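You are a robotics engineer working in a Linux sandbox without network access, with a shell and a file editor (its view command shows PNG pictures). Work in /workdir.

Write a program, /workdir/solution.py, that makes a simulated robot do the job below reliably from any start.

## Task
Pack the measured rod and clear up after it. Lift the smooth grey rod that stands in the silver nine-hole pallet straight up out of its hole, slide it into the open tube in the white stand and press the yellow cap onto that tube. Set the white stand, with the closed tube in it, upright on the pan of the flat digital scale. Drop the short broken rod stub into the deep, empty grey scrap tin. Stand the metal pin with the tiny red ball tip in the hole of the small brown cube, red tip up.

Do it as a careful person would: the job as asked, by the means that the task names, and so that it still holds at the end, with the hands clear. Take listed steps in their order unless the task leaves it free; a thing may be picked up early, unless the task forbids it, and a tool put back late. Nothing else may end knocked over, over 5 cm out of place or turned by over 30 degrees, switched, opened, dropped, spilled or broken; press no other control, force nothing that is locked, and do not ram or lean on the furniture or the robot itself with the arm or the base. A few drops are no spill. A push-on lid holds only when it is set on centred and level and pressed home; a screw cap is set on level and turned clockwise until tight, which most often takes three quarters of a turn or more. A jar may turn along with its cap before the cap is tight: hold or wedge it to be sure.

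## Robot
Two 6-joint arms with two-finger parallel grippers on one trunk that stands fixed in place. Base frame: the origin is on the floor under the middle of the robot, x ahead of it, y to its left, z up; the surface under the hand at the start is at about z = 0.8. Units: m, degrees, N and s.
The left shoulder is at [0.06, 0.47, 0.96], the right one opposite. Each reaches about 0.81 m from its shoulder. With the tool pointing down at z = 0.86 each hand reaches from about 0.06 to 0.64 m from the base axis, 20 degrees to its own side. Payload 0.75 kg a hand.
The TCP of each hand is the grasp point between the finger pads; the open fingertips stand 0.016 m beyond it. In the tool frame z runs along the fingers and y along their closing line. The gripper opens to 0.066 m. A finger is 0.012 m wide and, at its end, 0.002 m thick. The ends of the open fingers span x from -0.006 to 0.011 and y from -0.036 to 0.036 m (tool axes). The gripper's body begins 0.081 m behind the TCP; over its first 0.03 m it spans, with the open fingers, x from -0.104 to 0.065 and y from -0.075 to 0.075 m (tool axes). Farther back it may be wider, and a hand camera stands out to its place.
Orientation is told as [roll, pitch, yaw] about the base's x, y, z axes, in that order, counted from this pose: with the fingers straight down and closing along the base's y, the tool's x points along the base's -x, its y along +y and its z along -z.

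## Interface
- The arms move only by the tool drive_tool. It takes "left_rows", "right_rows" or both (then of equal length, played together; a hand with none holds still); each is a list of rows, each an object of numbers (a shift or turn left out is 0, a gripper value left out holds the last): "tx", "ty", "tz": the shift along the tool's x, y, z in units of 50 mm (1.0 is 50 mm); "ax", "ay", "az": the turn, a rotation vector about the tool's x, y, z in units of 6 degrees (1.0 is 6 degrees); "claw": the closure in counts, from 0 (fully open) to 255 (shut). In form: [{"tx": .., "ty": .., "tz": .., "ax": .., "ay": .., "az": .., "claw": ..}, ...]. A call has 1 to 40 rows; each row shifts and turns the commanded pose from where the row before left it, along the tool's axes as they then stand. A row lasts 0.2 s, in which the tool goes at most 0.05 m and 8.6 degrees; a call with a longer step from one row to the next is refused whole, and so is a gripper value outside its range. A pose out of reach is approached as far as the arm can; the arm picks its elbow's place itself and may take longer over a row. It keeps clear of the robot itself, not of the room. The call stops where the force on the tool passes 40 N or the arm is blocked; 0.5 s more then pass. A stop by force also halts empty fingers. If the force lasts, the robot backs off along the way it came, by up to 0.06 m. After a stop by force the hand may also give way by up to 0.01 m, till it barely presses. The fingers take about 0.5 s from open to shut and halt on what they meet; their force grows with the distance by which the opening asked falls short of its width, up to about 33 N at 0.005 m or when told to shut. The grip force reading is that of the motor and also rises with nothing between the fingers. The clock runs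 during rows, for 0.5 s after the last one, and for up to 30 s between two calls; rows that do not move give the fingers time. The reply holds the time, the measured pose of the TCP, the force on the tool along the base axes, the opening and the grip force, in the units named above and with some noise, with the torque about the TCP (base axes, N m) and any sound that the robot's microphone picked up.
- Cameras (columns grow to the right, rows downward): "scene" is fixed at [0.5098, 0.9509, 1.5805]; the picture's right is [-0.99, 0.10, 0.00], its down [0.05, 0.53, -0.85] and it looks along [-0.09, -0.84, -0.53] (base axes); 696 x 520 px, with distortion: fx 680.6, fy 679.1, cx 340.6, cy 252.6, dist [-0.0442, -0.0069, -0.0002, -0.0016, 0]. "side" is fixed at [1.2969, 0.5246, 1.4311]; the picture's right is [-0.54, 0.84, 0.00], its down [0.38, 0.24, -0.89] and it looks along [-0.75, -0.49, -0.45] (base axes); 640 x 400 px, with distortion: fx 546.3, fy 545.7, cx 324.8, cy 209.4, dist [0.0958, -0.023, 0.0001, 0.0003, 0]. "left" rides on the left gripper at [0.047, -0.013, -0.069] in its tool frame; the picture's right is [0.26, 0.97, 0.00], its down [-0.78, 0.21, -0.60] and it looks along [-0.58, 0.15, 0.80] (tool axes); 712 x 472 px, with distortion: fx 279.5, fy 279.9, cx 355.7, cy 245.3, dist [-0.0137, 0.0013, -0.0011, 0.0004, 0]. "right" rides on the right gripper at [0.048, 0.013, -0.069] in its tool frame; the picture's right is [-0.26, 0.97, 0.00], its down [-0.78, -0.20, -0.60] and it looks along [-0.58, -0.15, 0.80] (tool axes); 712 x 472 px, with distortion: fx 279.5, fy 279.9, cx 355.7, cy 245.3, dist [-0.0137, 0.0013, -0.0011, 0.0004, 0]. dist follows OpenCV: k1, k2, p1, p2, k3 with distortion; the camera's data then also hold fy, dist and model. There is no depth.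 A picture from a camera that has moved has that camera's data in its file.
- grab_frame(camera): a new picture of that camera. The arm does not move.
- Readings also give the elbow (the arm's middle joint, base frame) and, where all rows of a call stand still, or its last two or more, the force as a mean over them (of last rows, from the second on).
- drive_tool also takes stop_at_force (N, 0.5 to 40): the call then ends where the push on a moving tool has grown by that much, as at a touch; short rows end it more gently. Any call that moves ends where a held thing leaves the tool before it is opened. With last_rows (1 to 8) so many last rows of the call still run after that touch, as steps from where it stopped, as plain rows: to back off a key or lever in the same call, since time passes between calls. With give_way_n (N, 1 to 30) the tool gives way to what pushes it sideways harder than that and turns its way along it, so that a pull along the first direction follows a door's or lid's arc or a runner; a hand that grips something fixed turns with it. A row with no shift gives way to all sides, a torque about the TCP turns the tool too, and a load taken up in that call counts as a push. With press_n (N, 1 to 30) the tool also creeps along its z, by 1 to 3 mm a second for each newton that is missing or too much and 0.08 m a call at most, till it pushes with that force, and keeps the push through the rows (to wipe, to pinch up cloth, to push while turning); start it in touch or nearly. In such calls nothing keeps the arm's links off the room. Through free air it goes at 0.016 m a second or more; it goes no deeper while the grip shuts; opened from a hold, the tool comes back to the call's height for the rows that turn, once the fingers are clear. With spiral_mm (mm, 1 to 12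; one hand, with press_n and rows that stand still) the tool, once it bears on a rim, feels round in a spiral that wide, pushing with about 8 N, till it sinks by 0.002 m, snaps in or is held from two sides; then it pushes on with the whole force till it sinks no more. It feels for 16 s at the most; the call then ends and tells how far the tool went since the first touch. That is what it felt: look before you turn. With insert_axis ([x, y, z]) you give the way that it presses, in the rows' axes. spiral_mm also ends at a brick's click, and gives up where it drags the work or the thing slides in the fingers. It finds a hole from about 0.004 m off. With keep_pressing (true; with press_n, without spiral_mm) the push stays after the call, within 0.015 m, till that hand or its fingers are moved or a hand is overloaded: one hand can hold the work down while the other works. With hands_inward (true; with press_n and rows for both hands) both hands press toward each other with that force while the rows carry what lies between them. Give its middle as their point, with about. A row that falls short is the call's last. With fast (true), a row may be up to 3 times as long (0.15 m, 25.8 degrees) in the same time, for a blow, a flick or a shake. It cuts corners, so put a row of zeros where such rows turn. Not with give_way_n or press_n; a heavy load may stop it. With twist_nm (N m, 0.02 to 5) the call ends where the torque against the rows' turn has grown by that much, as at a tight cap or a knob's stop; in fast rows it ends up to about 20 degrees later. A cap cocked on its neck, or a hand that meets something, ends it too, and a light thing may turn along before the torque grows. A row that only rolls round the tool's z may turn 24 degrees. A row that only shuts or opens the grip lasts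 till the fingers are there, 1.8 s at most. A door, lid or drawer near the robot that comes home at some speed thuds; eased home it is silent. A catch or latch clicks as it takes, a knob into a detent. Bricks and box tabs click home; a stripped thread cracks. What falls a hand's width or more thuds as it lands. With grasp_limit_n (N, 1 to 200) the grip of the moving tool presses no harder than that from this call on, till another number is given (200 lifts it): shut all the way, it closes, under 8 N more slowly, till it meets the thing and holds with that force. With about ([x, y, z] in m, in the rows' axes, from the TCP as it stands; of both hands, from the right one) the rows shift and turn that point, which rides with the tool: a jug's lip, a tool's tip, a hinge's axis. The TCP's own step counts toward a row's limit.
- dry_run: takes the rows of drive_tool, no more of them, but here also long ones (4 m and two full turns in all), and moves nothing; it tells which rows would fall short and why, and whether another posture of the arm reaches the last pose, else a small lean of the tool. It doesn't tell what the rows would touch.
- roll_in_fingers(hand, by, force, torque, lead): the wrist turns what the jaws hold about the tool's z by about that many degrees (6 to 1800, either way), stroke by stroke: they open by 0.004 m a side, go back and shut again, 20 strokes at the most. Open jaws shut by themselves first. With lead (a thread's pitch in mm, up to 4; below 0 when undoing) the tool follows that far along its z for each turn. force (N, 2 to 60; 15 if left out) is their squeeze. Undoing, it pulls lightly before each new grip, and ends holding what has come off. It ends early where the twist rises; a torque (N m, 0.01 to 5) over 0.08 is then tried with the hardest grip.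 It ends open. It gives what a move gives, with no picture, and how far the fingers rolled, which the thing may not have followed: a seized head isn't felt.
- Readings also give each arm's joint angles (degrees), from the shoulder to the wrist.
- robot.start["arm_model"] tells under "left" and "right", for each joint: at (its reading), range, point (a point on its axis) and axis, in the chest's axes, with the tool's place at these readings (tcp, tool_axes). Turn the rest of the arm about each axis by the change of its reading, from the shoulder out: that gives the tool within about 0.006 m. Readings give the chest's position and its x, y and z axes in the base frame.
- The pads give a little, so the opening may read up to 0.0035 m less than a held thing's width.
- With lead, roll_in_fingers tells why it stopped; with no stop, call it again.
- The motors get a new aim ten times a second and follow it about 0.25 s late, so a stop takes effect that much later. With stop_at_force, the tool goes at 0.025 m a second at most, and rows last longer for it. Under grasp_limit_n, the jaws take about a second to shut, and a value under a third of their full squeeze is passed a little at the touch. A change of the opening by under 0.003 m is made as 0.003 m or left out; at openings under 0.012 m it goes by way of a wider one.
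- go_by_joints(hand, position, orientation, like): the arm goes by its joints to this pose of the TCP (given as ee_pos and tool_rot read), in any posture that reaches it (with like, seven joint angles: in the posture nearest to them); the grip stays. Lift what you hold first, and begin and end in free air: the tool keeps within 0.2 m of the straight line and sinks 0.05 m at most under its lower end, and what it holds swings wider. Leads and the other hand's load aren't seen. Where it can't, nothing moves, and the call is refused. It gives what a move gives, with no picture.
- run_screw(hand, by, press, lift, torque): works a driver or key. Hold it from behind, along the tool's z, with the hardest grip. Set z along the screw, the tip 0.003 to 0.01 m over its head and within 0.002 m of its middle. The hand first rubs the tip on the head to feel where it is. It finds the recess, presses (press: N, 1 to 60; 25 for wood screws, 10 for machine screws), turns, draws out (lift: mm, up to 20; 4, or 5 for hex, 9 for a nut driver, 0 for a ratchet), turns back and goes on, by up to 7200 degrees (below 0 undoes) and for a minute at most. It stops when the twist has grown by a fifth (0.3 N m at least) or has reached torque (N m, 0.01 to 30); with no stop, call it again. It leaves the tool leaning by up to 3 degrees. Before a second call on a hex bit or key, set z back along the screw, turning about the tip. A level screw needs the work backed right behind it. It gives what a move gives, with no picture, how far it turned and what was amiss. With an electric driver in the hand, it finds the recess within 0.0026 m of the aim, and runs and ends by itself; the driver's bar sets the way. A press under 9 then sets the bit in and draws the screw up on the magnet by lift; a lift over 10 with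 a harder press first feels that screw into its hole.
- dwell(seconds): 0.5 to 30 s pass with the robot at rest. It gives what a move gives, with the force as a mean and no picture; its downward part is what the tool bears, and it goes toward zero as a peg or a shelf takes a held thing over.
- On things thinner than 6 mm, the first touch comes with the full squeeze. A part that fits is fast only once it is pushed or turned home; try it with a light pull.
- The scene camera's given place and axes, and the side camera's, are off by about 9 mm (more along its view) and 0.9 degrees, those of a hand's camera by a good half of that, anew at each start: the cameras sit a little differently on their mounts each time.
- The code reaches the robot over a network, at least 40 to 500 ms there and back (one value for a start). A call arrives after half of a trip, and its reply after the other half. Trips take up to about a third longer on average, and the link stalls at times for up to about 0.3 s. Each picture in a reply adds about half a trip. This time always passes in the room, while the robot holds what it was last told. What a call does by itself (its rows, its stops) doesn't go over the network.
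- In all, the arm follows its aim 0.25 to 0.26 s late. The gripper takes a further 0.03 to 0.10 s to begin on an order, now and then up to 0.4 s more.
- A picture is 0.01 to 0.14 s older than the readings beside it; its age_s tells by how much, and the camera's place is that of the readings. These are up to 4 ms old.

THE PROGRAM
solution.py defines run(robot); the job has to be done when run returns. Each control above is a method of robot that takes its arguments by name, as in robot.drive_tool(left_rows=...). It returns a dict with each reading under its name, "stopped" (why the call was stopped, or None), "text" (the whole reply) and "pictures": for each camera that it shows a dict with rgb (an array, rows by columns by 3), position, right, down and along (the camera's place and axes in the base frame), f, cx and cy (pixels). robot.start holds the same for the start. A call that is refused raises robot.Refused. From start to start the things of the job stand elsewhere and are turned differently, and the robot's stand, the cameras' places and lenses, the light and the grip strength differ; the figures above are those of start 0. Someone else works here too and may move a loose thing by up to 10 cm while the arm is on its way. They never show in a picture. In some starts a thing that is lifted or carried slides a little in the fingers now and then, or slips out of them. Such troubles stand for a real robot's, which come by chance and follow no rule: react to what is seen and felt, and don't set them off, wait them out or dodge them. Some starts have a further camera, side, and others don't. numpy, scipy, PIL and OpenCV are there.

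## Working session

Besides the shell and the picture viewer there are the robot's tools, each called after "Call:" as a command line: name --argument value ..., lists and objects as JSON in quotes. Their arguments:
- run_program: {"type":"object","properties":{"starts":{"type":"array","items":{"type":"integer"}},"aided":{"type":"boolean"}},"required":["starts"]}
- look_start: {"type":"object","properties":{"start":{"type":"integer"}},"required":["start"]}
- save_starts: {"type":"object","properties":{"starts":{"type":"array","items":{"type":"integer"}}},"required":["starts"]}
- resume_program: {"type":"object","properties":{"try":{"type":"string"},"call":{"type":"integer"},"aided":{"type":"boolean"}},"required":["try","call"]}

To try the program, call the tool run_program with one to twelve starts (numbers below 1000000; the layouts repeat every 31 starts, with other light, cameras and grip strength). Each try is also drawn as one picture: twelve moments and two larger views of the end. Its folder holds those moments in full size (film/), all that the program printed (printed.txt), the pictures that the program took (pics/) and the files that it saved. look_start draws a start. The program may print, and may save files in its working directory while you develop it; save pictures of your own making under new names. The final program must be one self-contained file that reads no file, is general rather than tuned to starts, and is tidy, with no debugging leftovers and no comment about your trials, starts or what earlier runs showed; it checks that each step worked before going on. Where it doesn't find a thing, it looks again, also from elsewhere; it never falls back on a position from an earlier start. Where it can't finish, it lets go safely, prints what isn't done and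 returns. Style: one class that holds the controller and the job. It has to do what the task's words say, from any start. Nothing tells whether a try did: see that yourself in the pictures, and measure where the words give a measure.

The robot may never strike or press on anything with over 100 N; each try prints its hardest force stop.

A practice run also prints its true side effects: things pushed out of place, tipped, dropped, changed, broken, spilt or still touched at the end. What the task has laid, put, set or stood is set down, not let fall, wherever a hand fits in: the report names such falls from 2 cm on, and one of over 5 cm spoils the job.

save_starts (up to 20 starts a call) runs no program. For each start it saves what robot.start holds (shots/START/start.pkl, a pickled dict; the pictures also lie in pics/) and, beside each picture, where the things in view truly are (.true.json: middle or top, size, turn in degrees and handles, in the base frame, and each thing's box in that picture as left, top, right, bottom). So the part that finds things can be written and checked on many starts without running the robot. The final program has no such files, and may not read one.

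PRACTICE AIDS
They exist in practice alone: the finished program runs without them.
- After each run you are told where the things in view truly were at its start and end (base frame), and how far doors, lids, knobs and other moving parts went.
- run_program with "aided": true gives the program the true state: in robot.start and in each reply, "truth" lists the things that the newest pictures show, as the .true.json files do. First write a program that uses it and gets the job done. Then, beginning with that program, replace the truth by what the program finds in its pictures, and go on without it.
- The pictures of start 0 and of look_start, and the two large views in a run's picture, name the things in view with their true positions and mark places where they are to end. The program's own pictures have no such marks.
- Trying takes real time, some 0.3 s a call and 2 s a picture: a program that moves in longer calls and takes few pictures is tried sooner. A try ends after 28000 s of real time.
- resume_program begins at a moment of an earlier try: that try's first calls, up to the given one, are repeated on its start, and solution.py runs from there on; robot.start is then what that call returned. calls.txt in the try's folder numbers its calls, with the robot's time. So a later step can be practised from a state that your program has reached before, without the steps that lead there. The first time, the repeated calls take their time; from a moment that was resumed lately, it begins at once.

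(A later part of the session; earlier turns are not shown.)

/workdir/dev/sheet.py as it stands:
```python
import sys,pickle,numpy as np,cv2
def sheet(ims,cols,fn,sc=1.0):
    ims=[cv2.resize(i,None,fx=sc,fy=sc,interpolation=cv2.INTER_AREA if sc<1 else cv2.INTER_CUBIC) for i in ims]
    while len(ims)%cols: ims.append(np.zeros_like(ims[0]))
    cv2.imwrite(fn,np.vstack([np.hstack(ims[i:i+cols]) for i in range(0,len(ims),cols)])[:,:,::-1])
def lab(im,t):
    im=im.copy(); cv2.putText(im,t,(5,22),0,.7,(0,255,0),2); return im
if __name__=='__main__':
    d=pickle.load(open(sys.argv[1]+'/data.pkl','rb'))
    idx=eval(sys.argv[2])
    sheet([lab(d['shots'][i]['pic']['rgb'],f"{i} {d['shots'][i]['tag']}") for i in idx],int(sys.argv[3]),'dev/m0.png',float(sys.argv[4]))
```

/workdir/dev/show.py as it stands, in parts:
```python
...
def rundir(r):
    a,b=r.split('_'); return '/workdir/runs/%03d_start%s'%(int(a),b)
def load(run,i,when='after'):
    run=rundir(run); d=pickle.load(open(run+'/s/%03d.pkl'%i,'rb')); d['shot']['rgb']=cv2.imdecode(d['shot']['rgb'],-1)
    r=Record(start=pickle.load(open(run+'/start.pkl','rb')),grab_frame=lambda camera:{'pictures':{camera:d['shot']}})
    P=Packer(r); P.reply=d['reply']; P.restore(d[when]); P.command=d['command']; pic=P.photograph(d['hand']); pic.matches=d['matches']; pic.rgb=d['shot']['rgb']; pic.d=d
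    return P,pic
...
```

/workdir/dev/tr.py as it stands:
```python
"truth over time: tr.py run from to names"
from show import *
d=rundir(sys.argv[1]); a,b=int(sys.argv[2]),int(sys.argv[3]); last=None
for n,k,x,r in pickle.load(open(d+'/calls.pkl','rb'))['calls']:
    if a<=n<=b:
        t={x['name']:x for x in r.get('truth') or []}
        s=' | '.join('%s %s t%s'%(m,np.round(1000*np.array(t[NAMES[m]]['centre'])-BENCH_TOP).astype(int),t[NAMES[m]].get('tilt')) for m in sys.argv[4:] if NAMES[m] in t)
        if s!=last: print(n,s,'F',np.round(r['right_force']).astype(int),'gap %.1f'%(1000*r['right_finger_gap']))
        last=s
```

```bash
cd /workdir/dev; W=150 ./lg 16_22 83 137; python3 tr.py 16_22 90 137 cap tube
```

```text
83 PIC 24 r scale 0.99 stand 1.00 tube 0.83 rod 0.91 
83 > cap_tube
83 > plan cap
83 > pick right cap 5
84 . r 18 [370.3 -114.8 58.9] lag [-1.4 -2.3 -6.0] gap 48.3 Fz 6 
85 PIC 25 r scale 0.85 stand 0.94 cube 0.89 cap 0.98 tube 0.77 
85 > steer right
86 . r 2 [369.0 -114.9 44.8] lag [-3.7 -1.1 -5.1] gap 48.3 Fz 6 miss [-0.1 0.1 1.5] rot [-0.0 0.1 -0.2] 
87 . r 2 [368.3 -115.5 30.1] lag [-2.5 -1.7 -5.4] gap 48.3 Fz 7 
88 PIC 26 r stand 0.82 cube 1.00 cap 0.96 tube 0.93 
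88 > slide right 4
89 . r 2 [368.5 -115.6 25.8] lag [-3.5 -0.7 -5.4] gap 48.3 Fz 5 miss [0.4 0.1 -2.6] rot [-0.1 -0.3 -0.0] 
90 . r 1 [368.5 -115.0 23.4] lag [-3.6 -1.2 -6.0] gap 48.3 Fz 6 miss [-0.2 -0.2 -0.2] rot [-0.0 0.2 0.4] 
90 < slide 0.2 
90 > steer right
91 . r 0 [368.3 -115.1 23.0] lag [-3.4 -1.1 -5.6] gap 23.5 Fz 5 
92 PIC 27 r stand 0.36 cap 0.88 | cap in hand [7.2 0.2 21.9] ax [20.2 0.0]
92 > slide right 8
93 . r 2 [367.9 -114.1 27.5] lag [0.4 4.1 13.9] gap 23.5 Fz -7 miss [-0.6 -0.9 0.5] rot [-0.2 -0.1 0.2] 
93 < slide 0.5 
93 JOINTS pick ('cap',) [ 58 33 91 -24 58 100]
94 . r 26 [499.4 -138.1 162.2] lag [-0.3 0.3 -6.3] gap 23.5 Fz 6 
94 > enter right cap tube -12 2.5 4 0
94 > steer right 2
95 . r 3 [495.1 -138.9 138.2] lag [-1.0 1.1 13.4] gap 23.5 Fz -2 miss [0.1 -0.7 0.0] rot [0.0 -0.2 0.0] 
96 PIC 28 r scale 0.88 stand 1.00 cap 0.77 tube 0.83 | cap in hand [7.6 0.2 21.7] ax [20.4 0.1]
96 > slide right 5
97 . r 2 [495.2 -140.3 134.2] lag [-2.2 1.5 4.9] gap 23.5 Fz 2 miss [-0.8 1.0 -6.8] rot [-0.0 0.1 0.4] 
98 . r 2 [494.6 -139.9 127.4] lag [-3.2 0.9 -5.7] gap 23.5 Fz 7 miss [-0.5 0.2 0.0] rot [0.1 -0.1 0.2] 
98 < slide -0.0 
98 > slide right 2
99 . r 1 [492.0 -140.8 122.6] lag [-1.3 1.6 11.0] gap 23.5 Fz -2 miss [1.0 -0.6 0.8] rot [-0.1 -0.4 -0.2] 
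99 < slide -0.8 
100 PIC 29 r scale 0.92 stand 1.00 cap 0.81 tube 0.96 | cap in hand [7.7 0.2 21.6] ax [20.5 0.0]
100 > slide right 1.3
101 . r 1 [491.6 -141.0 120.8] lag [0.6 -0.3 13.1] gap 23.5 Fz -2 miss [0.4 -0.6 -4.8] rot [0.3 -0.2 -0.2] 
102 . r 1 [493.6 -141.2 120.4] lag [-2.9 1.2 1.7] gap 23.5 Fz 3 miss [-1.3 0.9 -4.5] rot [-0.1 0.5 0.2] 
103 . r 1 [490.7 -140.8 119.6] lag [-0.9 1.3 -1.6] gap 23.5 Fz -1 miss [1.1 -1.2 -3.7] rot [0.0 -0.3 0.0] 
104 . r 1 [492.7 -141.5 119.4] lag [-1.1 -1.3 -6.1] gap 23.5 Fz 8 miss [-0.2 0.7 -3.5] rot [-0.3 0.1 -0.2] 
105 . r 1 [491.9 -140.9 117.8] lag [-0.7 -1.8 -6.1] gap 23.5 Fz 5 miss [0.0 -0.4 -1.9] rot [0.1 0.0 0.3] 
106 . r 1 [491.9 -141.5 116.9] lag [-0.4 -1.8 -6.9] gap 23.5 Fz 6 miss [0.4 0.1 -1.0] rot [0.1 -0.1 0.1] 
107 . r 1 [492.0 -141.6 115.8] lag [-1.5 -0.1 -7.1] gap 23.5 Fz 6 miss [0.4 0.2 0.1] rot [-0.0 -0.1 -0.1] 
107 < slide -0.1 
108 . r 7 [497.4 -137.0 115.8] lag [0.3 1.3 -4.6] gap 23.5 Fz 0 
109 . r 3 [499.9 -135.4 116.7] lag [1.1 -0.8 -7.5] gap 23.5 Fz 2 
110 . r 4 [501.4 -134.2 117.0] lag [-2.1 -0.3 -11.6] gap 23.5 Fz 3 
110 > slide right 1.5
111 . r 1 [498.5 -136.0 116.9] lag [-3.2 -1.5 2.7] gap 23.5 Fz 3 miss [-1.0 -0.4 -5.0] rot [0.2 0.4 0.2] 
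112 . r 1 [497.7 -137.1 116.3] lag [-3.9 -1.9 -12.4] gap 23.2 Fz 7 miss [0.4 0.1 -4.3] rot [-0.1 -0.0 -0.1] 
113 . r 1 [498.3 -136.5 116.4] lag [-3.1 -2.9 -18.3] gap 23.2 Fz 12 miss [-0.5 -0.1 -4.5] rot [0.0 0.3 -0.2] 
114 . r 1 [499.2 -137.2 116.1] lag [-4.7 -2.7 -20.0] gap 23.2 Fz 11 miss [-0.9 1.1 -4.1] rot [0.0 0.4 0.4] 
115 . r 1 [498.2 -136.9 116.3] lag [-6.3 -1.9 -22.0] gap 23.2 Fz 11 miss [-0.2 0.2 -4.3] rot [-0.1 0.2 -0.0] 
115 < slide 4.3 
115 < enter False 
115 JOINTS enter ('cap',) [37 28 80 2 51 -5]
115 > relax right
116 . r 1 [498.7 -137.3 117.7] lag [0.2 0.9 4.6] gap 23.2 Fz -1 
116 JOINTS relax () [37 28 79 2 51 -5]
116 > slide right 6
117 . r 2 [499.7 -137.3 121.4] lag [0.3 1.8 19.0] gap 23.2 Fz -9 miss [-0.9 0.6 8.3] rot [-0.1 0.2 -0.0] 
118 . r 2 [498.6 -137.3 128.5] lag [0.2 2.3 18.4] gap 23.2 Fz -8 miss [0.1 -0.0 1.2] rot [-0.0 -0.0 -0.1] 
119 . r 1 [499.1 -137.2 130.4] lag [0.1 1.8 18.0] gap 23.2 Fz -8 miss [-0.4 0.2 -0.7] rot [-0.0 0.1 -0.1] 
119 < slide -0.7 
119 > enter right cap tube -12 2.5 4 0
119 > steer right 2
120 . r 3 [494.0 -139.9 139.0] lag [-1.6 0.7 13.7] gap 23.2 Fz -1 miss [0.3 0.1 -0.6] rot [-0.0 -0.2 0.0] 
121 PIC 30 r scale 0.82 stand 1.00 cap 0.79 tube 0.83 | cap in hand [7.0 0.2 21.7] ax [18.5 -0.1]
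121 > slide right 5
122 . r 2 [492.9 -139.3 134.2] lag [-0.5 1.9 -2.3] gap 23.2 Fz -3 miss [-0.5 0.1 -6.8] rot [-0.0 0.8 0.0] 
123 . r 2 [492.4 -139.7 130.5] lag [-0.1 2.4 -3.6] gap 23.2 Fz -0 miss [0.3 0.1 -3.0] rot [0.0 0.3 -0.0] 
124 . r 1 [493.5 -138.8 127.3] lag [-0.2 2.5 -2.9] gap 23.2 Fz -2 miss [-0.9 0.1 0.2] rot [0.0 0.0 -0.0] 
124 < slide -0.2 
124 > slide right 2
125 . r 1 [492.9 -139.4 126.0] lag [-2.8 0.8 10.1] gap 23.2 Fz -3 miss [-1.3 0.2 -2.4] rot [0.0 0.0 -0.0] 
126 . r 1 [491.1 -140.4 123.4] lag [-2.0 1.2 10.5] gap 23.2 Fz 0 miss [0.9 -0.1 0.2] rot [0.0 -0.4 -0.0] 
126 < slide -0.2 
127 PIC 31 r scale 0.94 stand 1.00 cap 0.77 tube 0.91 | cap in hand [7.1 0.3 21.5] ax [18.6 -0.2]
127 > slide right 1.3
128 . r 1 [490.3 -141.0 119.7] lag [-1.3 1.7 13.0] gap 23.2 Fz -2 miss [1.0 -0.1 -3.7] rot [-0.0 -0.1 0.8] 
129 . r 1 [490.6 -140.5 116.8] lag [-1.4 -0.1 -5.0] gap 23.2 Fz 5 miss [0.4 -0.5 -0.8] rot [0.1 -0.2 -0.3] 
130 . r 1 [491.6 -140.4 116.4] lag [-1.8 -0.7 -6.1] gap 23.2 Fz 5 miss [-0.5 0.2 -0.4] rot [-0.0 0.2 -0.1] 
130 < slide 0.4 
131 . r 7 [495.8 -137.3 116.2] lag [0.2 1.9 -3.8] gap 23.2 Fz -1 
132 . r 4 [499.0 -135.2 116.7] lag [-0.6 2.0 -6.8] gap 23.2 Fz 1 
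133 . r 4 [499.9 -133.1 116.8] lag [-2.6 0.7 -10.8] gap 23.2 Fz 3 
133 > slide right 1.5
134 . r 1 [496.9 -136.4 116.9] lag [-2.3 0.8 3.7] gap 23.2 Fz 5 miss [-0.0 0.2 -4.9] rot [-0.0 0.2 0.1] 
135 . r 1 [497.0 -135.8 116.5] lag [-2.5 0.5 -14.6] gap 23.2 Fz 6 miss [-0.5 -0.3 -4.5] rot [0.1 0.3 -0.0] 
136 . r 1 [497.3 -136.2 116.5] lag [-3.1 0.5 -16.1] gap 23.2 Fz 7 miss [-0.5 0.3 -4.5] rot [-0.1 0.3 0.1] 
136 < slide 4.5 
136 < enter False 
136 JOINTS enter ('cap',) [37 29 77 1 54 -3]
136 > relax right
137 . r 1 [498.1 -135.7 116.8] lag [-0.1 0.1 5.7] gap 23.2 Fz 4 
137 JOINTS relax () [37 29 77 0 54 -3]
137 > slide right 6
90 cap [ 370 -114   14] t0 | tube [ 501 -134   50] t0 F [2 3 6] gap 48.3
93 cap [ 369 -113   18] t0 | tube [ 501 -134   50] t0 F [ 2  4 -7] gap 23.5
94 cap [ 501 -136  153] t0 | tube [ 501 -134   50] t0 F [2 2 6] gap 23.5
95 cap [ 498 -136  129] t11 | tube [ 501 -134   50] t0 F [16 10 -2] gap 23.5
97 cap [ 499 -137  125] t12 | tube [ 501 -134   50] t0 F [10  7  2] gap 23.5
98 cap [ 498 -136  119] t12 | tube [ 501 -134   50] t0 F [2 2 7] gap 23.5
99 cap [ 496 -138  114] t11 | tube [ 501 -134   50] t0 F [11  7 -2] gap 23.5
101 cap [ 495 -138  112] t12 | tube [ 501 -134   50] t0 F [14 11 -2] gap 23.5
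102 cap [ 497 -138  112] t12 | tube [ 501 -134   50] t0 F [8 4 3] gap 23.5
103 cap [ 494 -138  111] t12 | tube [ 500 -135   50] t1 F [-11  -8  -1] gap 23.5
104 cap [ 496 -138  111] t12 | tube [ 501 -135   50] t0 F [2 2 8] gap 23.5
105 cap [ 496 -138  109] t12 | tube [ 501 -135   50] t0 F [0 1 5] gap 23.5
106 cap [ 495 -138  108] t12 | tube [ 500 -135   50] t1 F [3 1 6] gap 23.5
107 cap [ 496 -139  107] t12 | tube [ 500 -135   50] t1 F [3 1 6] gap 23.5
108 cap [ 501 -134  107] t12 | tube [ 502 -133   50] t4 F [-13 -10   0] gap 23.5
109 cap [ 503 -133  108] t6 | tube [ 502 -133   50] t4 F [-14 -10   2] gap 23.5
110 cap [ 503 -132  108] t1 | tube [ 502 -133   50] t4 F [-13 -10   3] gap 23.5
111 cap [ 501 -134  108] t0 | tube [ 500 -134   50] t1 F [13  8  3] gap 23.5
112 cap [ 500 -135  107] t2 | tube [ 500 -134   50] t1 F [-1 -1  7] gap 23.2
113 cap [ 500 -134  107] t2 | tube [ 500 -134   50] t1 F [-1  2 12] gap 23.2
114 cap [ 501 -135  107] t2 | tube [ 501 -134   50] t2 F [-7 -5 11] gap 23.2
115 cap [ 500 -135  107] t2 | tube [ 501 -134   50] t1 F [-8 -6 11] gap 23.2
116 cap [ 501 -135  109] t2 | tube [ 500 -134   50] t0 F [-2 -1 -1] gap 23.2
117 cap [ 502 -135  112] t2 | tube [ 500 -134   50] t0 F [ 1  0 -9] gap 23.2
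118 cap [ 501 -136  120] t2 | tube [ 500 -134   50] t0 F [ 0  1 -8] gap 23.2
119 cap [ 501 -135  121] t2 | tube [ 500 -134   50] t0 F [ 3  2 -8] gap 23.2
120 cap [ 498 -137  131] t14 | tube [ 500 -134   50] t0 F [14 10 -1] gap 23.2
122 cap [ 497 -136  126] t12 | tube [ 500 -134   50] t0 F [-12 -10  -3] gap 23.2
123 cap [ 496 -137  122] t12 | tube [ 500 -134   50] t0 F [-9 -8  0] gap 23.2
124 cap [ 497 -136  118] t12 | tube [ 500 -134   50] t0 F [-12 -10  -2] gap 23.2
125 cap [ 496 -136  117] t12 | tube [ 500 -134   50] t0 F [11  9 -3] gap 23.2
126 cap [ 495 -138  115] t11 | tube [ 500 -134   50] t0 F [13  9  0] gap 23.2
128 cap [ 494 -138  111] t12 | tube [ 499 -134   50] t1 F [14 12 -2] gap 23.2
129 cap [ 494 -137  108] t12 | tube [ 499 -134   50] t1 F [-3 -2  5] gap 23.2
130 cap [ 495 -137  108] t12 | tube [ 500 -134   50] t0 F [3 2 5] gap 23.2
131 cap [ 499 -134  108] t12 | tube [ 501 -133   50] t2 F [-12 -10  -1] gap 23.2
132 cap [ 502 -133  108] t6 | tube [ 502 -133   50] t3 F [-14 -10   1] gap 23.2
133 cap [ 502 -131  108] t0 | tube [ 501 -133   50] t3 F [-9 -8  3] gap 23.2
134 cap [ 499 -135  108] t0 | tube [ 500 -134   50] t0 F [14 10  5] gap 23.2
135 cap [ 499 -134  108] t0 | tube [ 500 -134   50] t1 F [-11  -8   6] gap 23.2
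137 cap [ 500 -134  108] t0 | tube [ 500 -134   50] t1 F [12  9  4] gap 23.2
```

```bash
cd /workdir/dev; W=125 ./lg 16_7 47 76 "slide\|steer"; python3 tr.py 16_7 49 76 rod tube | cut -c1-70 | awk 'NR%2==1'
```

```text
47 . r 0 [568.0 -216.6 135.4] lag [-1.6 0.6 -7.2] gap 9.2 Fz 6 
48 PIC 21 r scale 0.92 stand 0.98 tube 0.95 rod 0.84 stub 0.95 | rod in hand [57.2 -0.0 71.1] ax [39.9 0.2]
49 . r 2 [567.5 -217.0 137.5] lag [1.2 1.9 22.3] gap 9.2 Fz -12 miss [0.6 0.1 23.8] rot [0.0 -0.8 0.2] 
50 . r 2 [567.9 -217.3 144.7] lag [2.0 0.6 23.9] gap 9.2 Fz -9 miss [0.3 0.5 16.5] rot [0.0 -0.1 -0.4] 
51 . r 3 [568.0 -217.8 152.6] lag [1.1 2.6 24.5] gap 9.2 Fz -11 miss [0.4 1.0 8.7] rot [-0.0 -0.3 -0.2] 
52 . r 3 [567.9 -216.5 162.2] lag [0.7 2.6 23.5] gap 9.2 Fz -9 miss [0.1 -0.2 -0.9] rot [-0.2 0.0 0.3] 
52 JOINTS pick ('rod',) [ 21 21 88 26 36 -41]
53 . r 16 [599.8 -91.3 205.4] lag [-2.9 0.4 27.5] gap 9.2 Fz 4 
53 > enter right rod tube 0 0 0 0
54 . r 1 [598.9 -90.5 207.3] lag [-3.3 0.9 27.4] gap 9.2 Fz 3 miss [0.4 -0.2 0.4] rot [0.0 -0.2 -0.0] 
55 PIC 22 r scale 1.00 stand 0.98 tube 0.76 rod 0.83 | rod in hand [56.2 -0.1 73.8] ax [38.2 0.2]
56 . r 2 [597.5 -90.1 207.5] lag [2.7 -0.1 2.6] gap 9.2 Fz -5 miss [-0.6 -1.3 -9.5] rot [0.0 1.2 -0.2] 
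57 . r 2 [600.0 -90.3 204.6] lag [1.6 -0.2 0.5] gap 9.2 Fz -8 miss [-1.2 0.5 -6.5] rot [0.0 0.4 0.1] 
58 . r 2 [599.3 -89.6 200.6] lag [0.2 -0.0 -4.8] gap 9.2 Fz 5 miss [-0.7 -1.0 -2.5] rot [0.2 0.2 -0.2] 
59 . r 1 [599.0 -90.9 195.4] lag [0.5 0.5 -2.4] gap 9.2 Fz 3 miss [0.7 0.3 2.7] rot [0.0 -0.1 0.1] 
60 . r 1 [599.1 -91.2 194.9] lag [0.4 1.5 -3.6] gap 9.2 Fz 3 miss [0.9 0.9 -0.8] rot [-0.1 -0.1 0.2] 
61 . r 1 [599.3 -91.1 191.5] lag [-0.0 2.5 -1.7] gap 9.2 Fz 0 miss [1.2 1.0 2.6] rot [-0.1 -0.4 0.2] 
62 PIC 23 r scale 1.00 stand 0.98 tube 0.93 rod 0.87 | rod in hand [56.1 0.1 74.0] ax [37.8 0.2]
63 . r 1 [599.5 -90.9 190.7] lag [-0.3 3.0 -2.9] gap 9.2 Fz 3 miss [0.6 0.7 -3.9] rot [-0.2 -0.2 -0.0] 
64 . r 1 [599.6 -89.3 190.0] lag [-0.5 1.2 2.2] gap 9.2 Fz 3 miss [-1.0 -1.1 -3.3] rot [0.1 0.1 -0.3] 
65 . r 1 [599.7 -89.3 189.8] lag [-0.3 -1.0 8.3] gap 9.2 Fz -1 miss [-1.0 -1.0 -3.1] rot [0.1 0.1 -0.3] 
66 . r 1 [599.8 -89.2 187.2] lag [-0.5 -2.4 14.3] gap 9.2 Fz 0 miss [-1.2 -0.9 -0.5] rot [0.1 0.1 -0.2] 
67 . r 2 [600.0 -91.0 185.2] lag [-1.0 -2.2 17.0] gap 9.2 Fz 5 
68 . r 2 [600.0 -91.3 185.2] lag [-3.5 1.5 15.9] gap 9.2 Fz 4 
69 . r 3 [599.6 -90.7 185.4] lag [-3.9 2.8 4.4] gap 9.2 Fz 4 
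70 . r 1 [598.3 -89.7 185.5] lag [-1.5 2.9 -6.9] gap 9.2 Fz -4 miss [0.1 -1.6 -3.3] rot [0.4 0.2 0.1] 
71 . r 1 [599.1 -90.5 185.5] lag [-0.9 2.7 -8.4] gap 9.2 Fz -1 miss [0.1 -0.0 -3.3] rot [-0.0 0.2 -0.1] 
72 . r 1 [600.6 -89.7 185.3] lag [-1.7 1.5 -9.7] gap 9.2 Fz 1 miss [-1.5 0.2 -3.1] rot [-0.0 0.1 -0.1] 
72 < enter False 
72 JOINTS enter ('rod',) [36 40 52 -4 51 5]
72 > relax right
73 . r 1 [600.8 -89.6 185.5] lag [-0.1 -0.0 7.0] gap 9.2 Fz 5 
73 JOINTS relax () [36 40 52 -4 51 5]
74 . r 0 [601.0 -89.6 185.5] lag [-0.3 -0.0 7.0] gap 34.0 Fz -4 
75 . r 3 [600.7 -89.8 219.5] lag [0.4 1.2 -1.8] gap 34.0 Fz -9 
76 PIC 24 r scale 1.00 stand 0.98 
76 > cap_tube
76 > plan cap
76 > pick right cap 5
49 rod [ 569 -217   96] t0 | tube [600 -91  50] t0 F [  2   1 -12] gap
51 rod [ 569 -218  111] t0 | tube [600 -91  50] t0 F [  1   0 -11] gap
53 rod [601 -92 163] t1 | tube [600 -91  50] t0 F [28 19  4] gap 9.2
56 rod [599 -91 166] t0 | tube [600 -91  50] t0 F [-17 -11  -5] gap 9.
58 rod [600 -90 159] t1 | tube [600 -91  50] t0 F [2 2 5] gap 9.2
60 rod [600 -92 153] t1 | tube [600 -91  50] t0 F [ 0 -2  3] gap 9.2
63 rod [600 -92 149] t2 | tube [600 -91  50] t0 F [-4 -4  3] gap 9.2
65 rod [600 -90 148] t1 | tube [600 -91  50] t0 F [ 2  2 -1] gap 9.2
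67 rod [601 -92 144] t2 | tube [600 -91  50] t1 F [23 17  5] gap 9.2
69 rod [600 -91 144] t1 | tube [600 -91  50] t0 F [8 4 4] gap 9.2
71 rod [600 -92 144] t1 | tube [600 -91  50] t0 F [-18 -15  -1] gap 9.
74 rod [620 -32  26] t72 | tube [599 -95  50] t1 F [-10  -8  -4] gap 3
```

```bash
cd /workdir/dev; W=190 ./lg 16_7 333 349 "slide\|steer"; python3 tr.py 16_7 333 349 stand; echo; W=150 ./lg 16_0 296 330 "slide\|steer"| cut -c1-100; python3 tr.py 16_0 296 330 cap tube stand
```

```text
333 PIC 49 r stand 0.31 cap 0.04 tube 1.00!15 | stand in hand [1.3 0.2 39.7] ax [49.6 -0.5]
334 . r 2 [572.2 -94.8 28.1] lag [1.5 4.4 25.1] gap 39.7 Fz -11 miss [0.7 -0.2 19.8] rot [-0.2 -0.3 0.3] 
335 . r 3 [571.2 -95.9 28.8] lag [2.4 4.3 31.4] gap 39.7 Fz -13 miss [2.2 -0.1 19.1] rot [-0.5 -0.7 0.3] 
336 . r 3 [571.6 -94.9 37.4] lag [3.1 4.2 30.9] gap 39.7 Fz -12 miss [1.1 -0.5 10.5] rot [-0.3 -0.4 0.3] 
337 . r 3 [572.3 -94.2 44.9] lag [3.5 2.1 31.6] gap 39.7 Fz -12 miss [0.2 -0.5 3.0] rot [0.0 -0.1 0.2] 
338 . r 1 [572.2 -94.3 49.0] lag [5.3 3.2 33.7] gap 39.7 Fz -13 miss [0.3 -0.5 -1.1] rot [0.1 -0.1 0.0] 
338 JOINTS pick ('stand',) [ 46 46 73 -62 40 88]
339 STOPPED stopped in row 23 (right hand): the force on the tool passed its limit at 40 N (the readings are from after the stop); the commanded pose is now the measured one
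339 . r 26 [598.5 21.2 145.4] lag [0.0 0.0 0.0] gap 39.7 Fz -6 
340 STOPPED stopped in row 4 (right hand): the force on the tool passed its limit at 40 N (the readings are from after the stop); the commanded pose is now the measured one
340 . r 13 [589.7 12.7 146.5] lag [0.0 0.0 0.0] gap 39.7 Fz 3 
341 STOPPED stopped in row 4 (right hand): the force on the tool passed its limit at 40 N (the readings are from after the stop); the commanded pose is now the measured one
341 . r 13 [579.4 3.7 142.1] lag [0.0 0.0 0.0] gap 39.7 Fz -5 
342 PIC 50 r scale 0.98 stand 0.63 cap 0.14 tube 1.00 | stand in hand [3.4 0.1 39.1] ax [49.5 -0.2]
343 STOPPED stopped in row 4 (right hand): the force on the tool passed its limit at 40 N (the readings are from after the stop); the commanded pose is now the measured one
343 . r 8 [584.4 8.0 108.7] lag [0.0 0.0 0.0] gap 39.7 Fz -5 miss [20.3 -0.1 -48.5] rot [0.3 -10.7 0.0] 
344 STOPPED stopped in row 4 (right hand): the force on the tool passed its limit at 40 N (the readings are from after the stop); the commanded pose is now the measured one
344 . r 5 [586.5 11.1 93.8] lag [0.0 0.0 0.0] gap 39.7 Fz -3 miss [20.6 -1.0 -49.2] rot [0.5 -8.8 -0.0] 
344 > relax right
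345 . r 1 [586.4 11.0 97.0] lag [0.9 0.8 4.6] gap 39.7 Fz -6 
345 JOINTS relax () [42 57 37 4 45 -6]
346 PIC 51 r scale 1.00 stand 0.56 cap 0.22 tube 1.00 | stand in hand [2.9 0.2 38.9] ax [49.1 -0.1]
347 . r 0 [584.3 10.1 89.9] lag [3.0 1.6 11.7] gap 65.9 Fz -1 
348 . r 8 [569.5 -7.9 187.5] lag [0.4 -1.8 19.2] gap 65.9 Fz -9 
349 PIC 52 r scale 1.00 stand 0.26 cap 0.06!13 tube 0.26 
349 > scrap_stub
349 > plan stub
349 > pick left stub 5
334 stand [600 -96  20] t0 F [ 10   9 -11] gap 39.7
335 stand [598 -97  21] t1 F [ 13  12 -13] gap 39.7
336 stand [599 -96  29] t0 F [ 12  13 -12] gap 39.7
337 stand [600 -96  37] t0 F [ 12  11 -12] gap 39.7
338 stand [600 -96  41] t0 F [  3   3 -13] gap 39.7
339 stand [617  39 136] t4 F [-19 -17  -6] gap 39.7
340 stand [608  30 134] t8 F [10  9  3] gap 39.7
341 stand [597  20 128] t13 F [-19 -16  -5] gap 39.7
343 stand [602  25  95] t11 F [-21 -19  -5] gap 39.7
344 stand [605  28  81] t9 F [-4 -4 -3] gap 39.7
345 stand [604  28  84] t9 F [-19 -16  -6] gap 39.7
347 stand [601  26  38] t0 F [-9 -6 -1] gap 65.9

296 . r 1 [536.9 -119.0 122.3] lag [1.2 -2.8 -8.0] gap 22.6 Fz 7 miss [0.1 0.3 -15.2] rot [-0.0 0.1 
297 . r 1 [536.1 -119.4 117.1] lag [0.9 -1.2 -6.4] gap 22.6 Fz 5 miss [1.0 0.2 -10.0] rot [0.0 -0.0 
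298 . r 1 [536.0 -119.1 115.4] lag [1.3 -0.7 -8.0] gap 22.6 Fz 5 miss [0.9 -0.2 -8.3] rot [0.0 -0.0 
299 . r 1 [537.1 -118.1 115.0] lag [0.8 -1.7 -11.1] gap 22.6 Fz 8 miss [-0.9 -0.3 -7.9] rot [0.0 0.4
300 . r 1 [538.0 -117.5 115.0] lag [-0.2 -3.5 -14.8] gap 22.6 Fz 8 miss [-2.0 -0.2 -7.9] rot [0.1 0.
301 NOTE heard snap
301 . r 1 [537.2 -118.3 113.6] lag [-1.6 -4.4 -17.6] gap 22.6 Fz 11 miss [-0.7 -0.0 -6.5] rot [0.0 0
302 . r 1 [537.3 -118.3 113.6] lag [-1.5 -4.1 -20.7] gap 22.6 Fz 14 miss [-0.8 0.0 -6.5] rot [0.0 0.
303 . r 1 [538.5 -117.2 113.5] lag [-3.5 -5.5 -24.2] gap 22.6 Fz 16 miss [-2.7 -0.1 -6.4] rot [0.0 0
304 . r 1 [538.0 -117.9 113.3] lag [-5.2 -6.9 -27.9] gap 22.6 Fz 14 miss [-1.8 0.1 -6.2] rot [-0.1 0
305 . r 1 [537.7 -118.1 113.4] lag [-3.9 -6.0 -28.0] gap 22.6 Fz 11 miss [-1.3 0.1 -6.3] rot [-0.0 0
306 . r 1 [537.5 -118.2 113.3] lag [-6.9 -8.1 -34.7] gap 22.6 Fz 18 miss [-1.0 0.0 -6.2] rot [-0.0 0
307 . r 1 [537.6 -118.0 113.2] lag [-6.9 -8.3 -37.6] gap 22.6 Fz 23 miss [-1.3 -0.1 -6.1] rot [0.0 0
308 . r 1 [537.8 -117.9 113.0] lag [-8.1 -9.3 -40.9] gap 22.6 Fz 19 miss [-1.5 -0.0 -5.9] rot [0.0 0
309 . r 1 [538.1 -117.5 112.8] lag [-9.8 -10.7 -44.5] gap 22.6 Fz 25 miss [-2.0 -0.1 -5.7] rot [0.1 
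310 . r 1 [538.3 -117.8 112.8] lag [-12.1 -11.9 -48.3] gap 22.6 Fz 27 miss [-2.0 0.3 -5.7] rot [-0.1
311 . r 1 [537.6 -118.3 112.3] lag [-13.3 -12.3 -51.3] gap 22.6 Fz 26 miss [-1.1 0.1 -5.2] rot [0.1 
311 > relax right
312 . r 1 [537.1 -117.9 113.4] lag [1.2 0.2 5.4] gap 22.6 Fz -2 
312 JOINTS relax () [37 32 77 -1 40 6]
313 PIC 45 r scale 0.81 stand 0.12!21 cap 0.87 tube 0.90 | cap in hand [14.3 0.3 22.1] ax [30.8 0.0]
314 . r 0 [537.1 -116.9 113.6] lag [1.3 -0.6 5.2] gap 49.6 Fz -3 
315 . r 3 [535.8 -116.2 143.0] lag [3.0 -0.9 23.9] gap 49.6 Fz -8 
316 PIC 46 r scale 1.00 stand 0.12 cap 0.99 tube 0.83 
316 > weigh_stand
316 > plan stand
316 > pick right stand 20
317 . r 21 [520.3 -101.6 68.1] lag [-0.5 -2.3 -4.7] gap 59.5 Fz 4 
318 PIC 47 r scale 1.00 stand 0.06 cap 0.93 tube 0.81 
319 . r 1 [519.1 -103.6 58.1] lag [1.4 -0.7 -1.9] gap 59.5 Fz 2 miss [-0.1 0.1 -0.7] rot [0.1 0.4 -0
320 . r 2 [525.3 -99.8 57.2] lag [-5.4 -6.9 -25.4] gap 59.7 Fz 17 
321 PIC 48 r stand 0.13 cap 0.91 tube 0.88 
322 . r 2 [523.3 -102.3 58.4] lag [-5.7 -5.4 -10.7] gap 59.5 Fz 6 miss [-4.3 1.4 -28.7] rot [0.5 0.9
323 . r 2 [522.6 -104.1 57.5] lag [-10.3 -5.6 -18.9] gap 59.5 Fz 10 miss [-2.5 2.0 -27.7] rot [0.3 0
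324 . r 3 [524.5 -97.6 57.3] lag [-18.3 -15.2 -60.8] gap 59.7 Fz 34 miss [-8.8 -0.7 -27.6] rot [1.3 
325 STOPPED stopped in row 3 (right hand): the force on the tool passed its limit at 46 N (the readi
325 . r 3 [525.2 -98.5 57.9] lag [0.0 0.0 0.0] gap 59.5 Fz 0 miss [-8.5 0.5 -28.2] rot [1.3 2.8 0.7]
326 . r 0 [525.3 -98.4 58.2] lag [-0.1 -0.1 -0.3] gap 16.6 Fz 1 
327 PIC 49 r scale 0.99 stand 0.00!53 cap 0.17!18 | stand in hand [28.7 0.0 55.6] ax [47.9 -0.1]
328 . r 2 [525.0 -98.2 63.9] lag [2.6 2.4 20.1] gap 16.6 Fz -9 miss [-0.3 -0.5 13.9] rot [0.2 -0.2 0
329 . r 3 [524.8 -98.5 72.8] lag [2.8 2.6 20.0] gap 16.6 Fz -9 miss [0.1 -0.5 4.9] rot [0.1 -0.1 0.1
330 . r 2 [525.0 -98.3 77.9] lag [2.9 2.1 20.5] gap 16.6 Fz -9 miss [-0.3 -0.4 -0.1] rot [0.0 -0.1 0
330 JOINTS pick ('stand',) [ 50 38 81 -56 43 91]
296 cap [ 534 -112  109] t1 | tube [ 534 -111   50] t0 | stand [ 535 -111   20] t0 F [1 2 7] gap 22.6
297 cap [ 534 -112  104] t1 | tube [ 534 -112   50] t1 | stand [ 535 -111   20] t0 F [-3 -4  5] gap 22.6
298 cap [ 534 -112  102] t1 | tube [ 534 -112   50] t0 | stand [ 535 -111   20] t0 F [-2 -4  5] gap 22.6
299 cap [ 535 -111  102] t1 | tube [ 535 -111   50] t1 | stand [ 535 -111   20] t0 F [-3 -3  8] gap 22.6
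300 cap [ 536 -110  102] t1 | tube [ 535 -111   50] t1 | stand [ 535 -111   20] t0 F [-1  0  8] gap 22.6
301 cap [ 535 -111  101] t1 | tube [ 535 -111   50] t0 | stand [ 535 -111   20] t0 F [ 1  0 11] gap 22.6
303 cap [ 536 -110  101] t0 | tube [ 536 -110   50] t0 | stand [ 535 -111   20] t0 F [ 8  7 16] gap 22.6
304 cap [ 535 -111  101] t0 | tube [ 536 -110   50] t0 | stand [ 535 -111   20] t0 F [-1 -1 14] gap 22.6
305 cap [ 535 -111  101] t0 | tube [ 535 -111   50] t0 | stand [ 535 -111   20] t0 F [-8 -7 11] gap 22.6
308 cap [ 535 -111  100] t0 | tube [ 535 -111   50] t0 | stand [ 535 -111   20] t0 F [-9 -6 19] gap 22.6
309 cap [ 535 -110  100] t0 | tube [ 535 -111   49] t0 | stand [ 535 -111   20] t0 F [ 3  3 25] gap 22.6
310 cap [ 535 -111  100] t0 | tube [ 535 -111   49] t0 | stand [ 535 -111   20] t0 F [10  8 27] gap 22.6
312 cap [ 535 -111  101] t0 | tube [ 535 -110   50] t0 | stand [ 535 -111   20] t0 F [-5 -5 -2] gap 22.6
314 cap [ 535 -110  101] t0 | tube [ 535 -110   50] t0 | stand [ 535 -111   20] t0 F [-8 -8 -3] gap 49.6
326 cap [537 -90 101] t2 | tube [536 -91  50] t2 | stand [535 -92  20] t0 F [-1 -3  1] gap 16.6
328 cap [537 -90 107] t1 | tube [536 -91  56] t1 | stand [535 -92  20] t0 F [ 4  1 -9] gap 16.6
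329 cap [537 -90 116] t1 | tube [536 -91  65] t1 | stand [535 -92  20] t0 F [ 1  0 -9] gap 16.6
330 cap [537 -90 121] t1 | tube [536 -91  70] t1 | stand [535 -92  20] t0 F [ 1 -1 -9] gap 16.6
```

```bash
cd /workdir/dev; python3 - <<'E'
from show import *
for r,a,b in(('16_7',338,345),('16_11',331,340),('16_0',331,338)):
    for n,k,x,rp in pickle.load(open(rundir(r)+'/calls.pkl','rb'))['calls']:
        if a<=n<=b: print(r,n,np.round(rp['right_joint angles'][1:6:2]),np.round(rp['right_force']),bool(rp['stopped']),end=' | ')
    print()
E
W=125 ./lg 16_22 339 358 "slide\|steer"; python3 tr.py 16_22 339 358 pin
```

```text
16_7 338 [46. 73. 40.] [  3.   3. -13.] False | 16_7 339 [58. 30. 47.] [-19. -17.  -6.] True | 16_7 340 [58. 28. 54.] [10.  9.  3.] True | 16_7 341 [58. 26. 60.] [-19. -16.  -5.] True | 16_7 343 [57. 34. 50.] [-21. -19.  -5.] True | 16_7 344 [57. 38. 45.] [-4. -4. -3.] True | 16_7 345 [57. 37. 46.] [-19. -16.  -6.] False | 
16_11 331 [40. 83. 40.] [  7.  10. -14.] False | 16_11 332 [50. 56. 29.] [2. 4. 2.] False | 16_11 334 [51. 60. 22.] [4. 3. 3.] False | 16_11 335 [51. 61. 21.] [4. 4. 2.] False | 16_11 336 [51. 61. 20.] [-16. -15.  -0.] False | 16_11 337 [52. 61. 19.] [4. 2. 1.] False | 16_11 338 [52. 61. 19.] [4. 2. 4.] False | 16_11 339 [52. 61. 19.] [11. 11. -2.] False | 
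16_0 331 [49. 53. 30.] [3. 2. 6.] False | 16_0 333 [50. 55. 26.] [3. 3. 6.] False | 16_0 334 [51. 55. 26.] [-18. -18.   1.] False | 16_0 335 [52. 55. 26.] [3. 2. 5.] False | 16_0 336 [52. 55. 25.] [4. 4. 5.] False | 16_0 337 [52. 56. 24.] [4. 2. 5.] False | 16_0 338 [52. 56. 24.] [-9. -9. -2.] False | 
339 . l 15 [287.3 432.8 272.7] lag [-2.2 -0.9 1.8] gap 23.8 Fz 7 
340 . r 17 [404.8 -252.9 108.9] lag [-2.1 -2.6 -5.6] gap 25.9 Fz 6 
341 PIC 59 r pallet 0.97 pin 0.88 
342 . r 2 [402.1 -254.2 96.3] lag [-3.2 -1.1 -5.8] gap 25.9 Fz 5 miss [0.2 -0.3 0.0] rot [-0.0 -0.0 0.1] 
343 . r 1 [402.4 -255.1 83.7] lag [-2.6 -2.1 -4.5] gap 25.9 Fz 4 
344 PIC 60 r pallet 0.93 pin 0.87 
345 . r 1 [402.9 -253.0 80.3] lag [-1.0 -0.8 -1.6] gap 25.9 Fz 2 miss [-1.0 -0.4 -5.8] rot [0.0 0.1 0.0] 
346 . r 1 [402.6 -253.8 79.9] lag [-2.8 -3.2 -5.0] gap 25.9 Fz 4 miss [-0.2 -0.1 -5.4] rot [0.0 -0.1 -0.0] 
347 . r 1 [401.8 -254.5 78.4] lag [-2.3 -2.9 -5.9] gap 25.9 Fz 4 miss [0.8 -0.2 -3.9] rot [0.1 -0.3 0.0] 
348 . r 1 [401.9 -254.2 76.5] lag [-1.9 -3.0 -6.2] gap 25.9 Fz 7 miss [0.5 -0.4 -2.0] rot [0.1 -0.3 -0.0] 
349 . r 1 [402.2 -254.5 76.4] lag [-1.9 -2.8 -8.4] gap 25.9 Fz 9 miss [0.5 0.1 -1.9] rot [0.1 -0.4 -0.2] 
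350 . r 1 [402.6 -255.1 75.9] lag [-2.2 -2.0 -10.1] gap 26.7 Fz 13 miss [0.7 0.8 -1.4] rot [-0.4 -0.4 -0.4] 
351 . r 1 [402.7 -252.6 76.3] lag [-0.2 -1.4 -10.4] gap 26.5 Fz 12 miss [-1.2 -0.9 -1.8] rot [-0.1 0.4 -0.3] 
351 > relax right
352 . r 1 [402.4 -251.4 76.7] lag [1.2 -0.3 3.4] gap 26.2 Fz -1 
352 JOINTS relax () [ 47 40 78 -31 100 -37]
353 . r 0 [402.0 -251.1 77.0] lag [1.6 -0.6 3.1] gap 8.6 Fz 0 
354 PIC 61 r pallet 0.91 pin 0.83 | pin in hand [32.5 -0.2 49.7] ax [41.1 0.3]
355 . r 2 [402.2 -250.0 83.3] lag [2.4 0.0 13.6] gap 8.6 Fz -10 miss [-1.5 -0.1 1.7] rot [-0.0 0.3 -0.1] 
356 . r 1 [401.5 -250.6 84.9] lag [0.1 -2.3 12.0] gap 8.6 Fz -6 miss [-0.6 -0.2 0.1] rot [-0.0 0.2 -0.1] 
356 JOINTS pick ('pin',) [ 47 40 78 -31 101 -37]
357 STOPPED stopped in row 8 (right hand): the held thing left the tool; the commanded pose is now the measured one
357 NOTE heard thud
357 . r 44 [401.8 -246.5 210.6] lag [0.0 0.0 0.0] gap 0.0 Fz -2 
358 . r 38 [318.2 -177.0 130.2] lag [-1.6 -1.5 -6.4] gap 0.0 Fz 6 
358 > enter right pin cube 14 2 2 1.5
339 pin [ 404 -264   69] t90 F [2 0 0] gap 65.9
353 pin [ 403 -265   69] t90 F [-6 -6  0] gap 8.6
355 pin [ 404 -263   75] t90 F [  0   0 -10] gap 8.6
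356 pin [ 403 -264   77] t90 F [12 13 -6] gap 8.6
357 pin [315 -84   5] t90 F [-4 -5 -2] gap 0.0
```

```bash
cd /workdir/dev; for r in 11:365 0:362 7:369 13:229 27:242; do ./lg 16_${r%:*} ${r#*:} 500 | grep "pin in hand\|JOINTS enter\|r 0 " | sed 's/scale [0-9.!]* //; s/stand [0-9.!]* //; s/tube [0-9.!]* //; s/cap [0-9.!]* //;s/tin [0-9.!]* //;s/pallet [0-9.!]* //; s/pin in hand//; s/lag.*gap/gap/' | head -7; echo; done;  python3 tr.py 16_11 380 484 pin cube | awk 'NR%6==1' | cut -c1-60
```

```text
380 . r 0 [457.1 -227.7 78.7] gap 8.8 Fz -0 
381 PIC 61 r pin 0.90 |  [37.0 0.2 37.6] ax [54.9 -0.1]
387 PIC 62 r cube 1.00 pin 0.76 |  [36.8 0.1 39.3] ax [53.4 -0.1]
391 PIC 63 r cube 0.97 pin 0.91 |  [36.9 0.0 40.9] ax [52.5 -0.1]
405 JOINTS enter ('pin',) [ 63 43 71 -40 100 134]
406 PIC 64 r cube 0.75 pin 0.82 |  [33.4 0.3 43.9] ax [47.4 -0.2]
412 PIC 65 r cube 0.94 pin 0.79 |  [36.2 0.1 42.8] ax [50.4 -0.2]

377 . r 0 [454.8 -222.2 78.7] gap 8.7 Fz 2 
378 PIC 61 r pin 0.85 |  [37.8 0.2 38.2] ax [54.9 -0.1]
385 PIC 62 r cube 0.91 pin 0.66 |  [39.9 0.3 39.8] ax [55.3 -0.2]
389 PIC 63 r cube 1.00 pin 0.78 |  [40.0 0.3 40.0] ax [54.9 -0.2]
398 JOINTS enter ('pin',) [ 67 39 82 -46 90 129]
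399 PIC 64 r cube 0.99 pin 0.64 |  [37.1 0.3 43.4] ax [51.9 -0.2]
405 PIC 65 r cube 0.98 pin 0.52 |  [37.1 0.3 43.4] ax [51.9 -0.2]

382 . r 0 [505.1 -214.0 80.9] gap 8.9 Fz 0 
383 PIC 61 r pin 0.76 |  [40.8 -0.1 31.2] ax [65.3 0.1]
388 PIC 62 r cube 0.89 pin 0.73 |  [40.6 0.1 31.7] ax [64.9 0.1]
392 PIC 63 r cube 0.93 pin 0.78 |  [40.7 0.1 32.2] ax [64.2 0.1]
400 JOINTS enter ('pin',) [ 64 47 73 -59 93 125]
401 PIC 64 r cube 0.95 pin 0.68 |  [41.0 0.1 32.0] ax [64.1 0.1]
407 PIC 65 r cube 0.90 pin 0.71 |  [40.5 0.1 32.5] ax [64.1 -0.0]

242 . r 0 [458.4 -373.3 75.4] gap 8.6 Fz -0 
243 PIC 53 r pin 0.79 |  [26.8 0.5 50.0] ax [34.6 -0.5]
249 PIC 54 r cube 0.91 pin 0.73 |  [26.7 0.4 50.0] ax [34.8 -0.4]
253 PIC 55 r cube 0.97 pin 0.69 |  [26.8 0.3 49.9] ax [34.9 -0.3]
263 JOINTS enter ('pin',) [ 42 23 99 -26 85 144]
264 PIC 56 r cube 1.00 pin 0.69 |  [25.4 0.1 51.1] ax [34.2 -0.2]
269 PIC 57 r cube 0.95 pin 0.73 |  [26.9 0.3 50.0] ax [35.1 -0.2]

256 . r 0 [415.2 -425.0 76.2] gap 8.6 Fz -0 
257 PIC 53 r pin 0.95 |  [30.1 -0.0 47.1] ax [39.8 0.0]
262 PIC 54 r cube 0.89 pin 0.64 |  [30.6 0.1 49.6] ax [37.9 -0.1]
266 PIC 55 r cube 0.91 pin 0.94 |  [29.6 -0.0 50.0] ax [36.7 -0.0]
280 JOINTS enter ('pin',) [ 42 13 116 -29 81 144]
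281 PIC 56 r cube 0.78 pin 0.87 |  [28.4 -0.1 51.2] ax [36.9 0.0]
286 PIC 57 r cube 0.85 pin 0.80 |  [25.7 -0.5 48.8] ax [34.4 -0.0]

380 pin [ 454 -232   69] t90 | cube [ 370 -151   20] t0 F [-
388 pin [ 377 -144   97] t14 | cube [ 370 -151   20] t0 F [1
395 pin [ 376 -144   87] t13 | cube [ 370 -151   20] t0 F [ 
401 pin [ 376 -145   84] t7 | cube [ 370 -151   20] t0 F [11
411 pin [ 377 -141  108] t13 | cube [ 370 -151   20] t0 F [-
419 pin [ 376 -142   88] t13 | cube [ 370 -151   20] t0 F [-
430 pin [ 372 -147   89] t4 | cube [ 370 -151   20] t0 F [ 2
437 pin [ 375 -141   93] t13 | cube [ 370 -151   20] t0 F [1
445 pin [ 376 -141   86] t13 | cube [ 370 -151   20] t0 F [-
452 pin [ 371 -147   84] t4 | cube [ 370 -151   20] t0 F [ 4
461 pin [ 376 -138  100] t13 | cube [ 370 -151   20] t0 F [3
469 pin [ 375 -139   86] t14 | cube [ 370 -151   20] t0 F [3
478 pin [ 370 -146   84] t4 | cube [ 370 -151   20] t0 F [ 8
```

```bash
cd /workdir/dev; python3 show.py "16_11:61,63 16_0:62 16_13:55" 2 1.0 && echo ok
```

```text
ok
```

View /workdir/dev/m0.png

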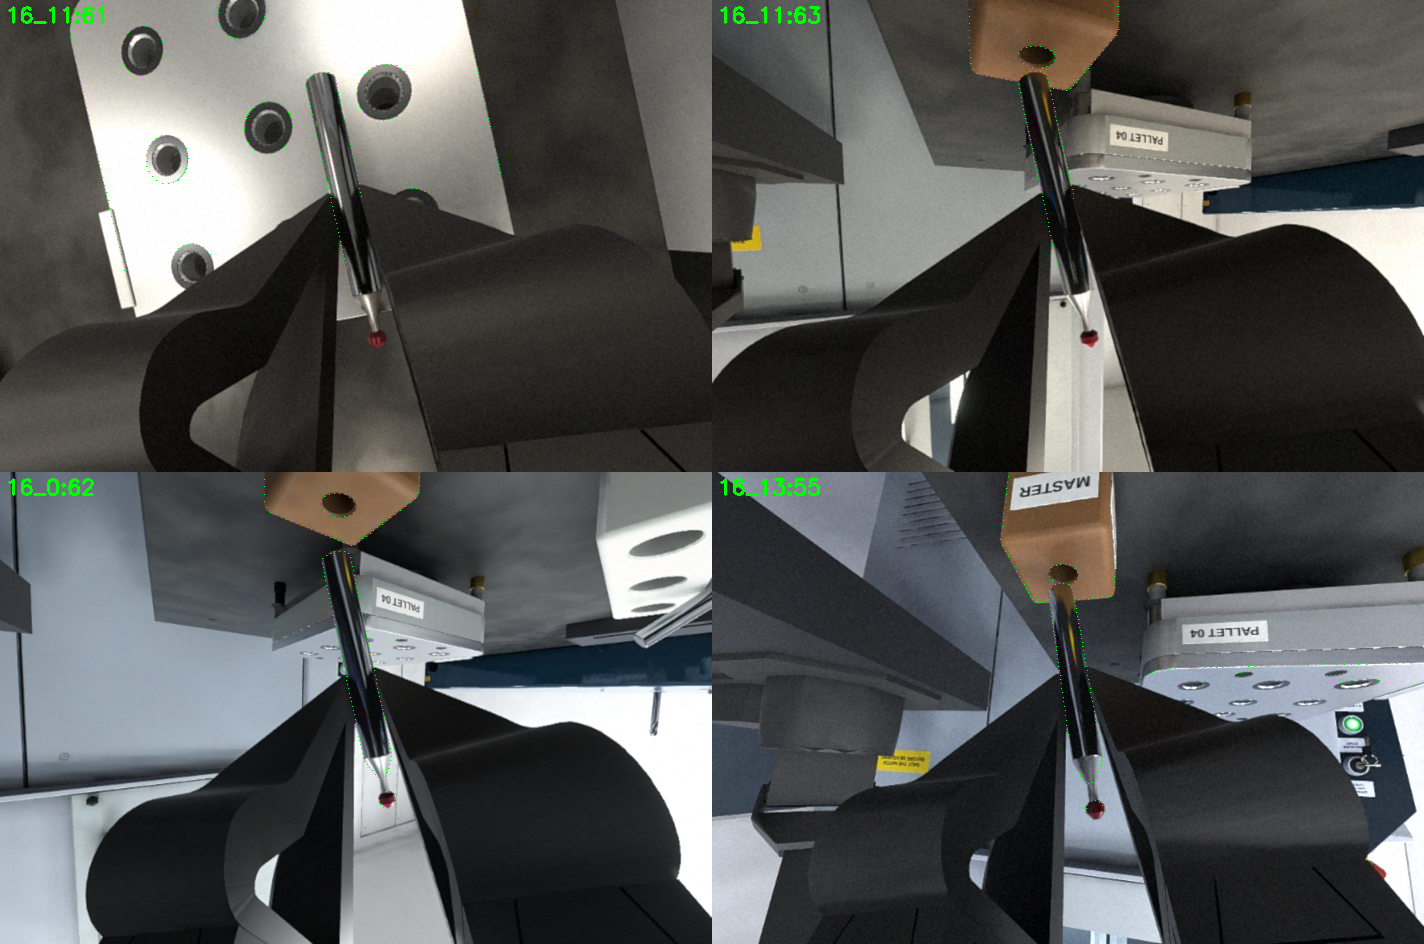

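```bash
cd /workdir/dev; python3 tr.py 16_0 84 296 stand | cut -c1-28 | awk 'NR%2==1' | tr '\n' ';'; echo; ./lg 16_0 84 296 | grep "PIC" | sed 's/scale [0-9.!]* //; s/cap in hand//' | cut -c1-100 | head -12; python3 show.py "16_11:61,63 16_13:53" 3 4 [330,260,420,360] && echo ok
```

```text
84 stand [ 535 -111   20] t0;141 stand [ 535 -111   20] t;
85 PIC 25 r stand 0.04!15 cube 0.91 cap 0.95 tube 0.36 stub 0.87 
88 PIC 26 r stand 0.23!13 cube 1.00 cap 0.98 tube 0.31 stub 0.88 
93 PIC 27 r cap 0.81 tube 0.23!14 stub 0.91 |  [11.1 0.0 20.1] ax [30.1 0.9]
99 PIC 28 r stand 0.16 cap 0.84 tube 0.23!16 |  [13.2 0.1 21.7] ax [29.7 0.5]
105 PIC 29 r stand 0.25!35 cap 0.87 tube 0.00!80 |  [13.4 0.2 21.6] ax [29.9 0.3]
125 PIC 30 r stand 0.43!17 cap 0.83 tube 0.20 |  [13.3 0.2 21.7] ax [29.8 0.3]
131 PIC 31 r stand 0.27!32 cap 0.86 tube 0.00!51 |  [13.4 0.2 21.5] ax [29.8 0.2]
152 PIC 32 r stand 0.11!13 cap 0.84 tube 0.21 |  [13.3 0.2 21.7] ax [29.9 0.2]
158 PIC 33 r stand 0.03 cap 0.86 tube 0.00!41 |  [13.5 0.3 21.6] ax [30.0 0.2]
178 PIC 34 r stand 0.28 cap 0.87 tube 0.23 |  [14.3 0.2 22.8] ax [29.6 0.1]
184 PIC 35 r stand 0.32!32 cap 0.87 tube 0.94!34 rod 0.17 |  [14.5 0.3 22.7] ax [29.7 0.0]
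204 PIC 36 r stand 0.00!14 cap 0.85 tube 0.97 |  [14.4 0.3 22.7] ax [29.7 0.0]
ok
```

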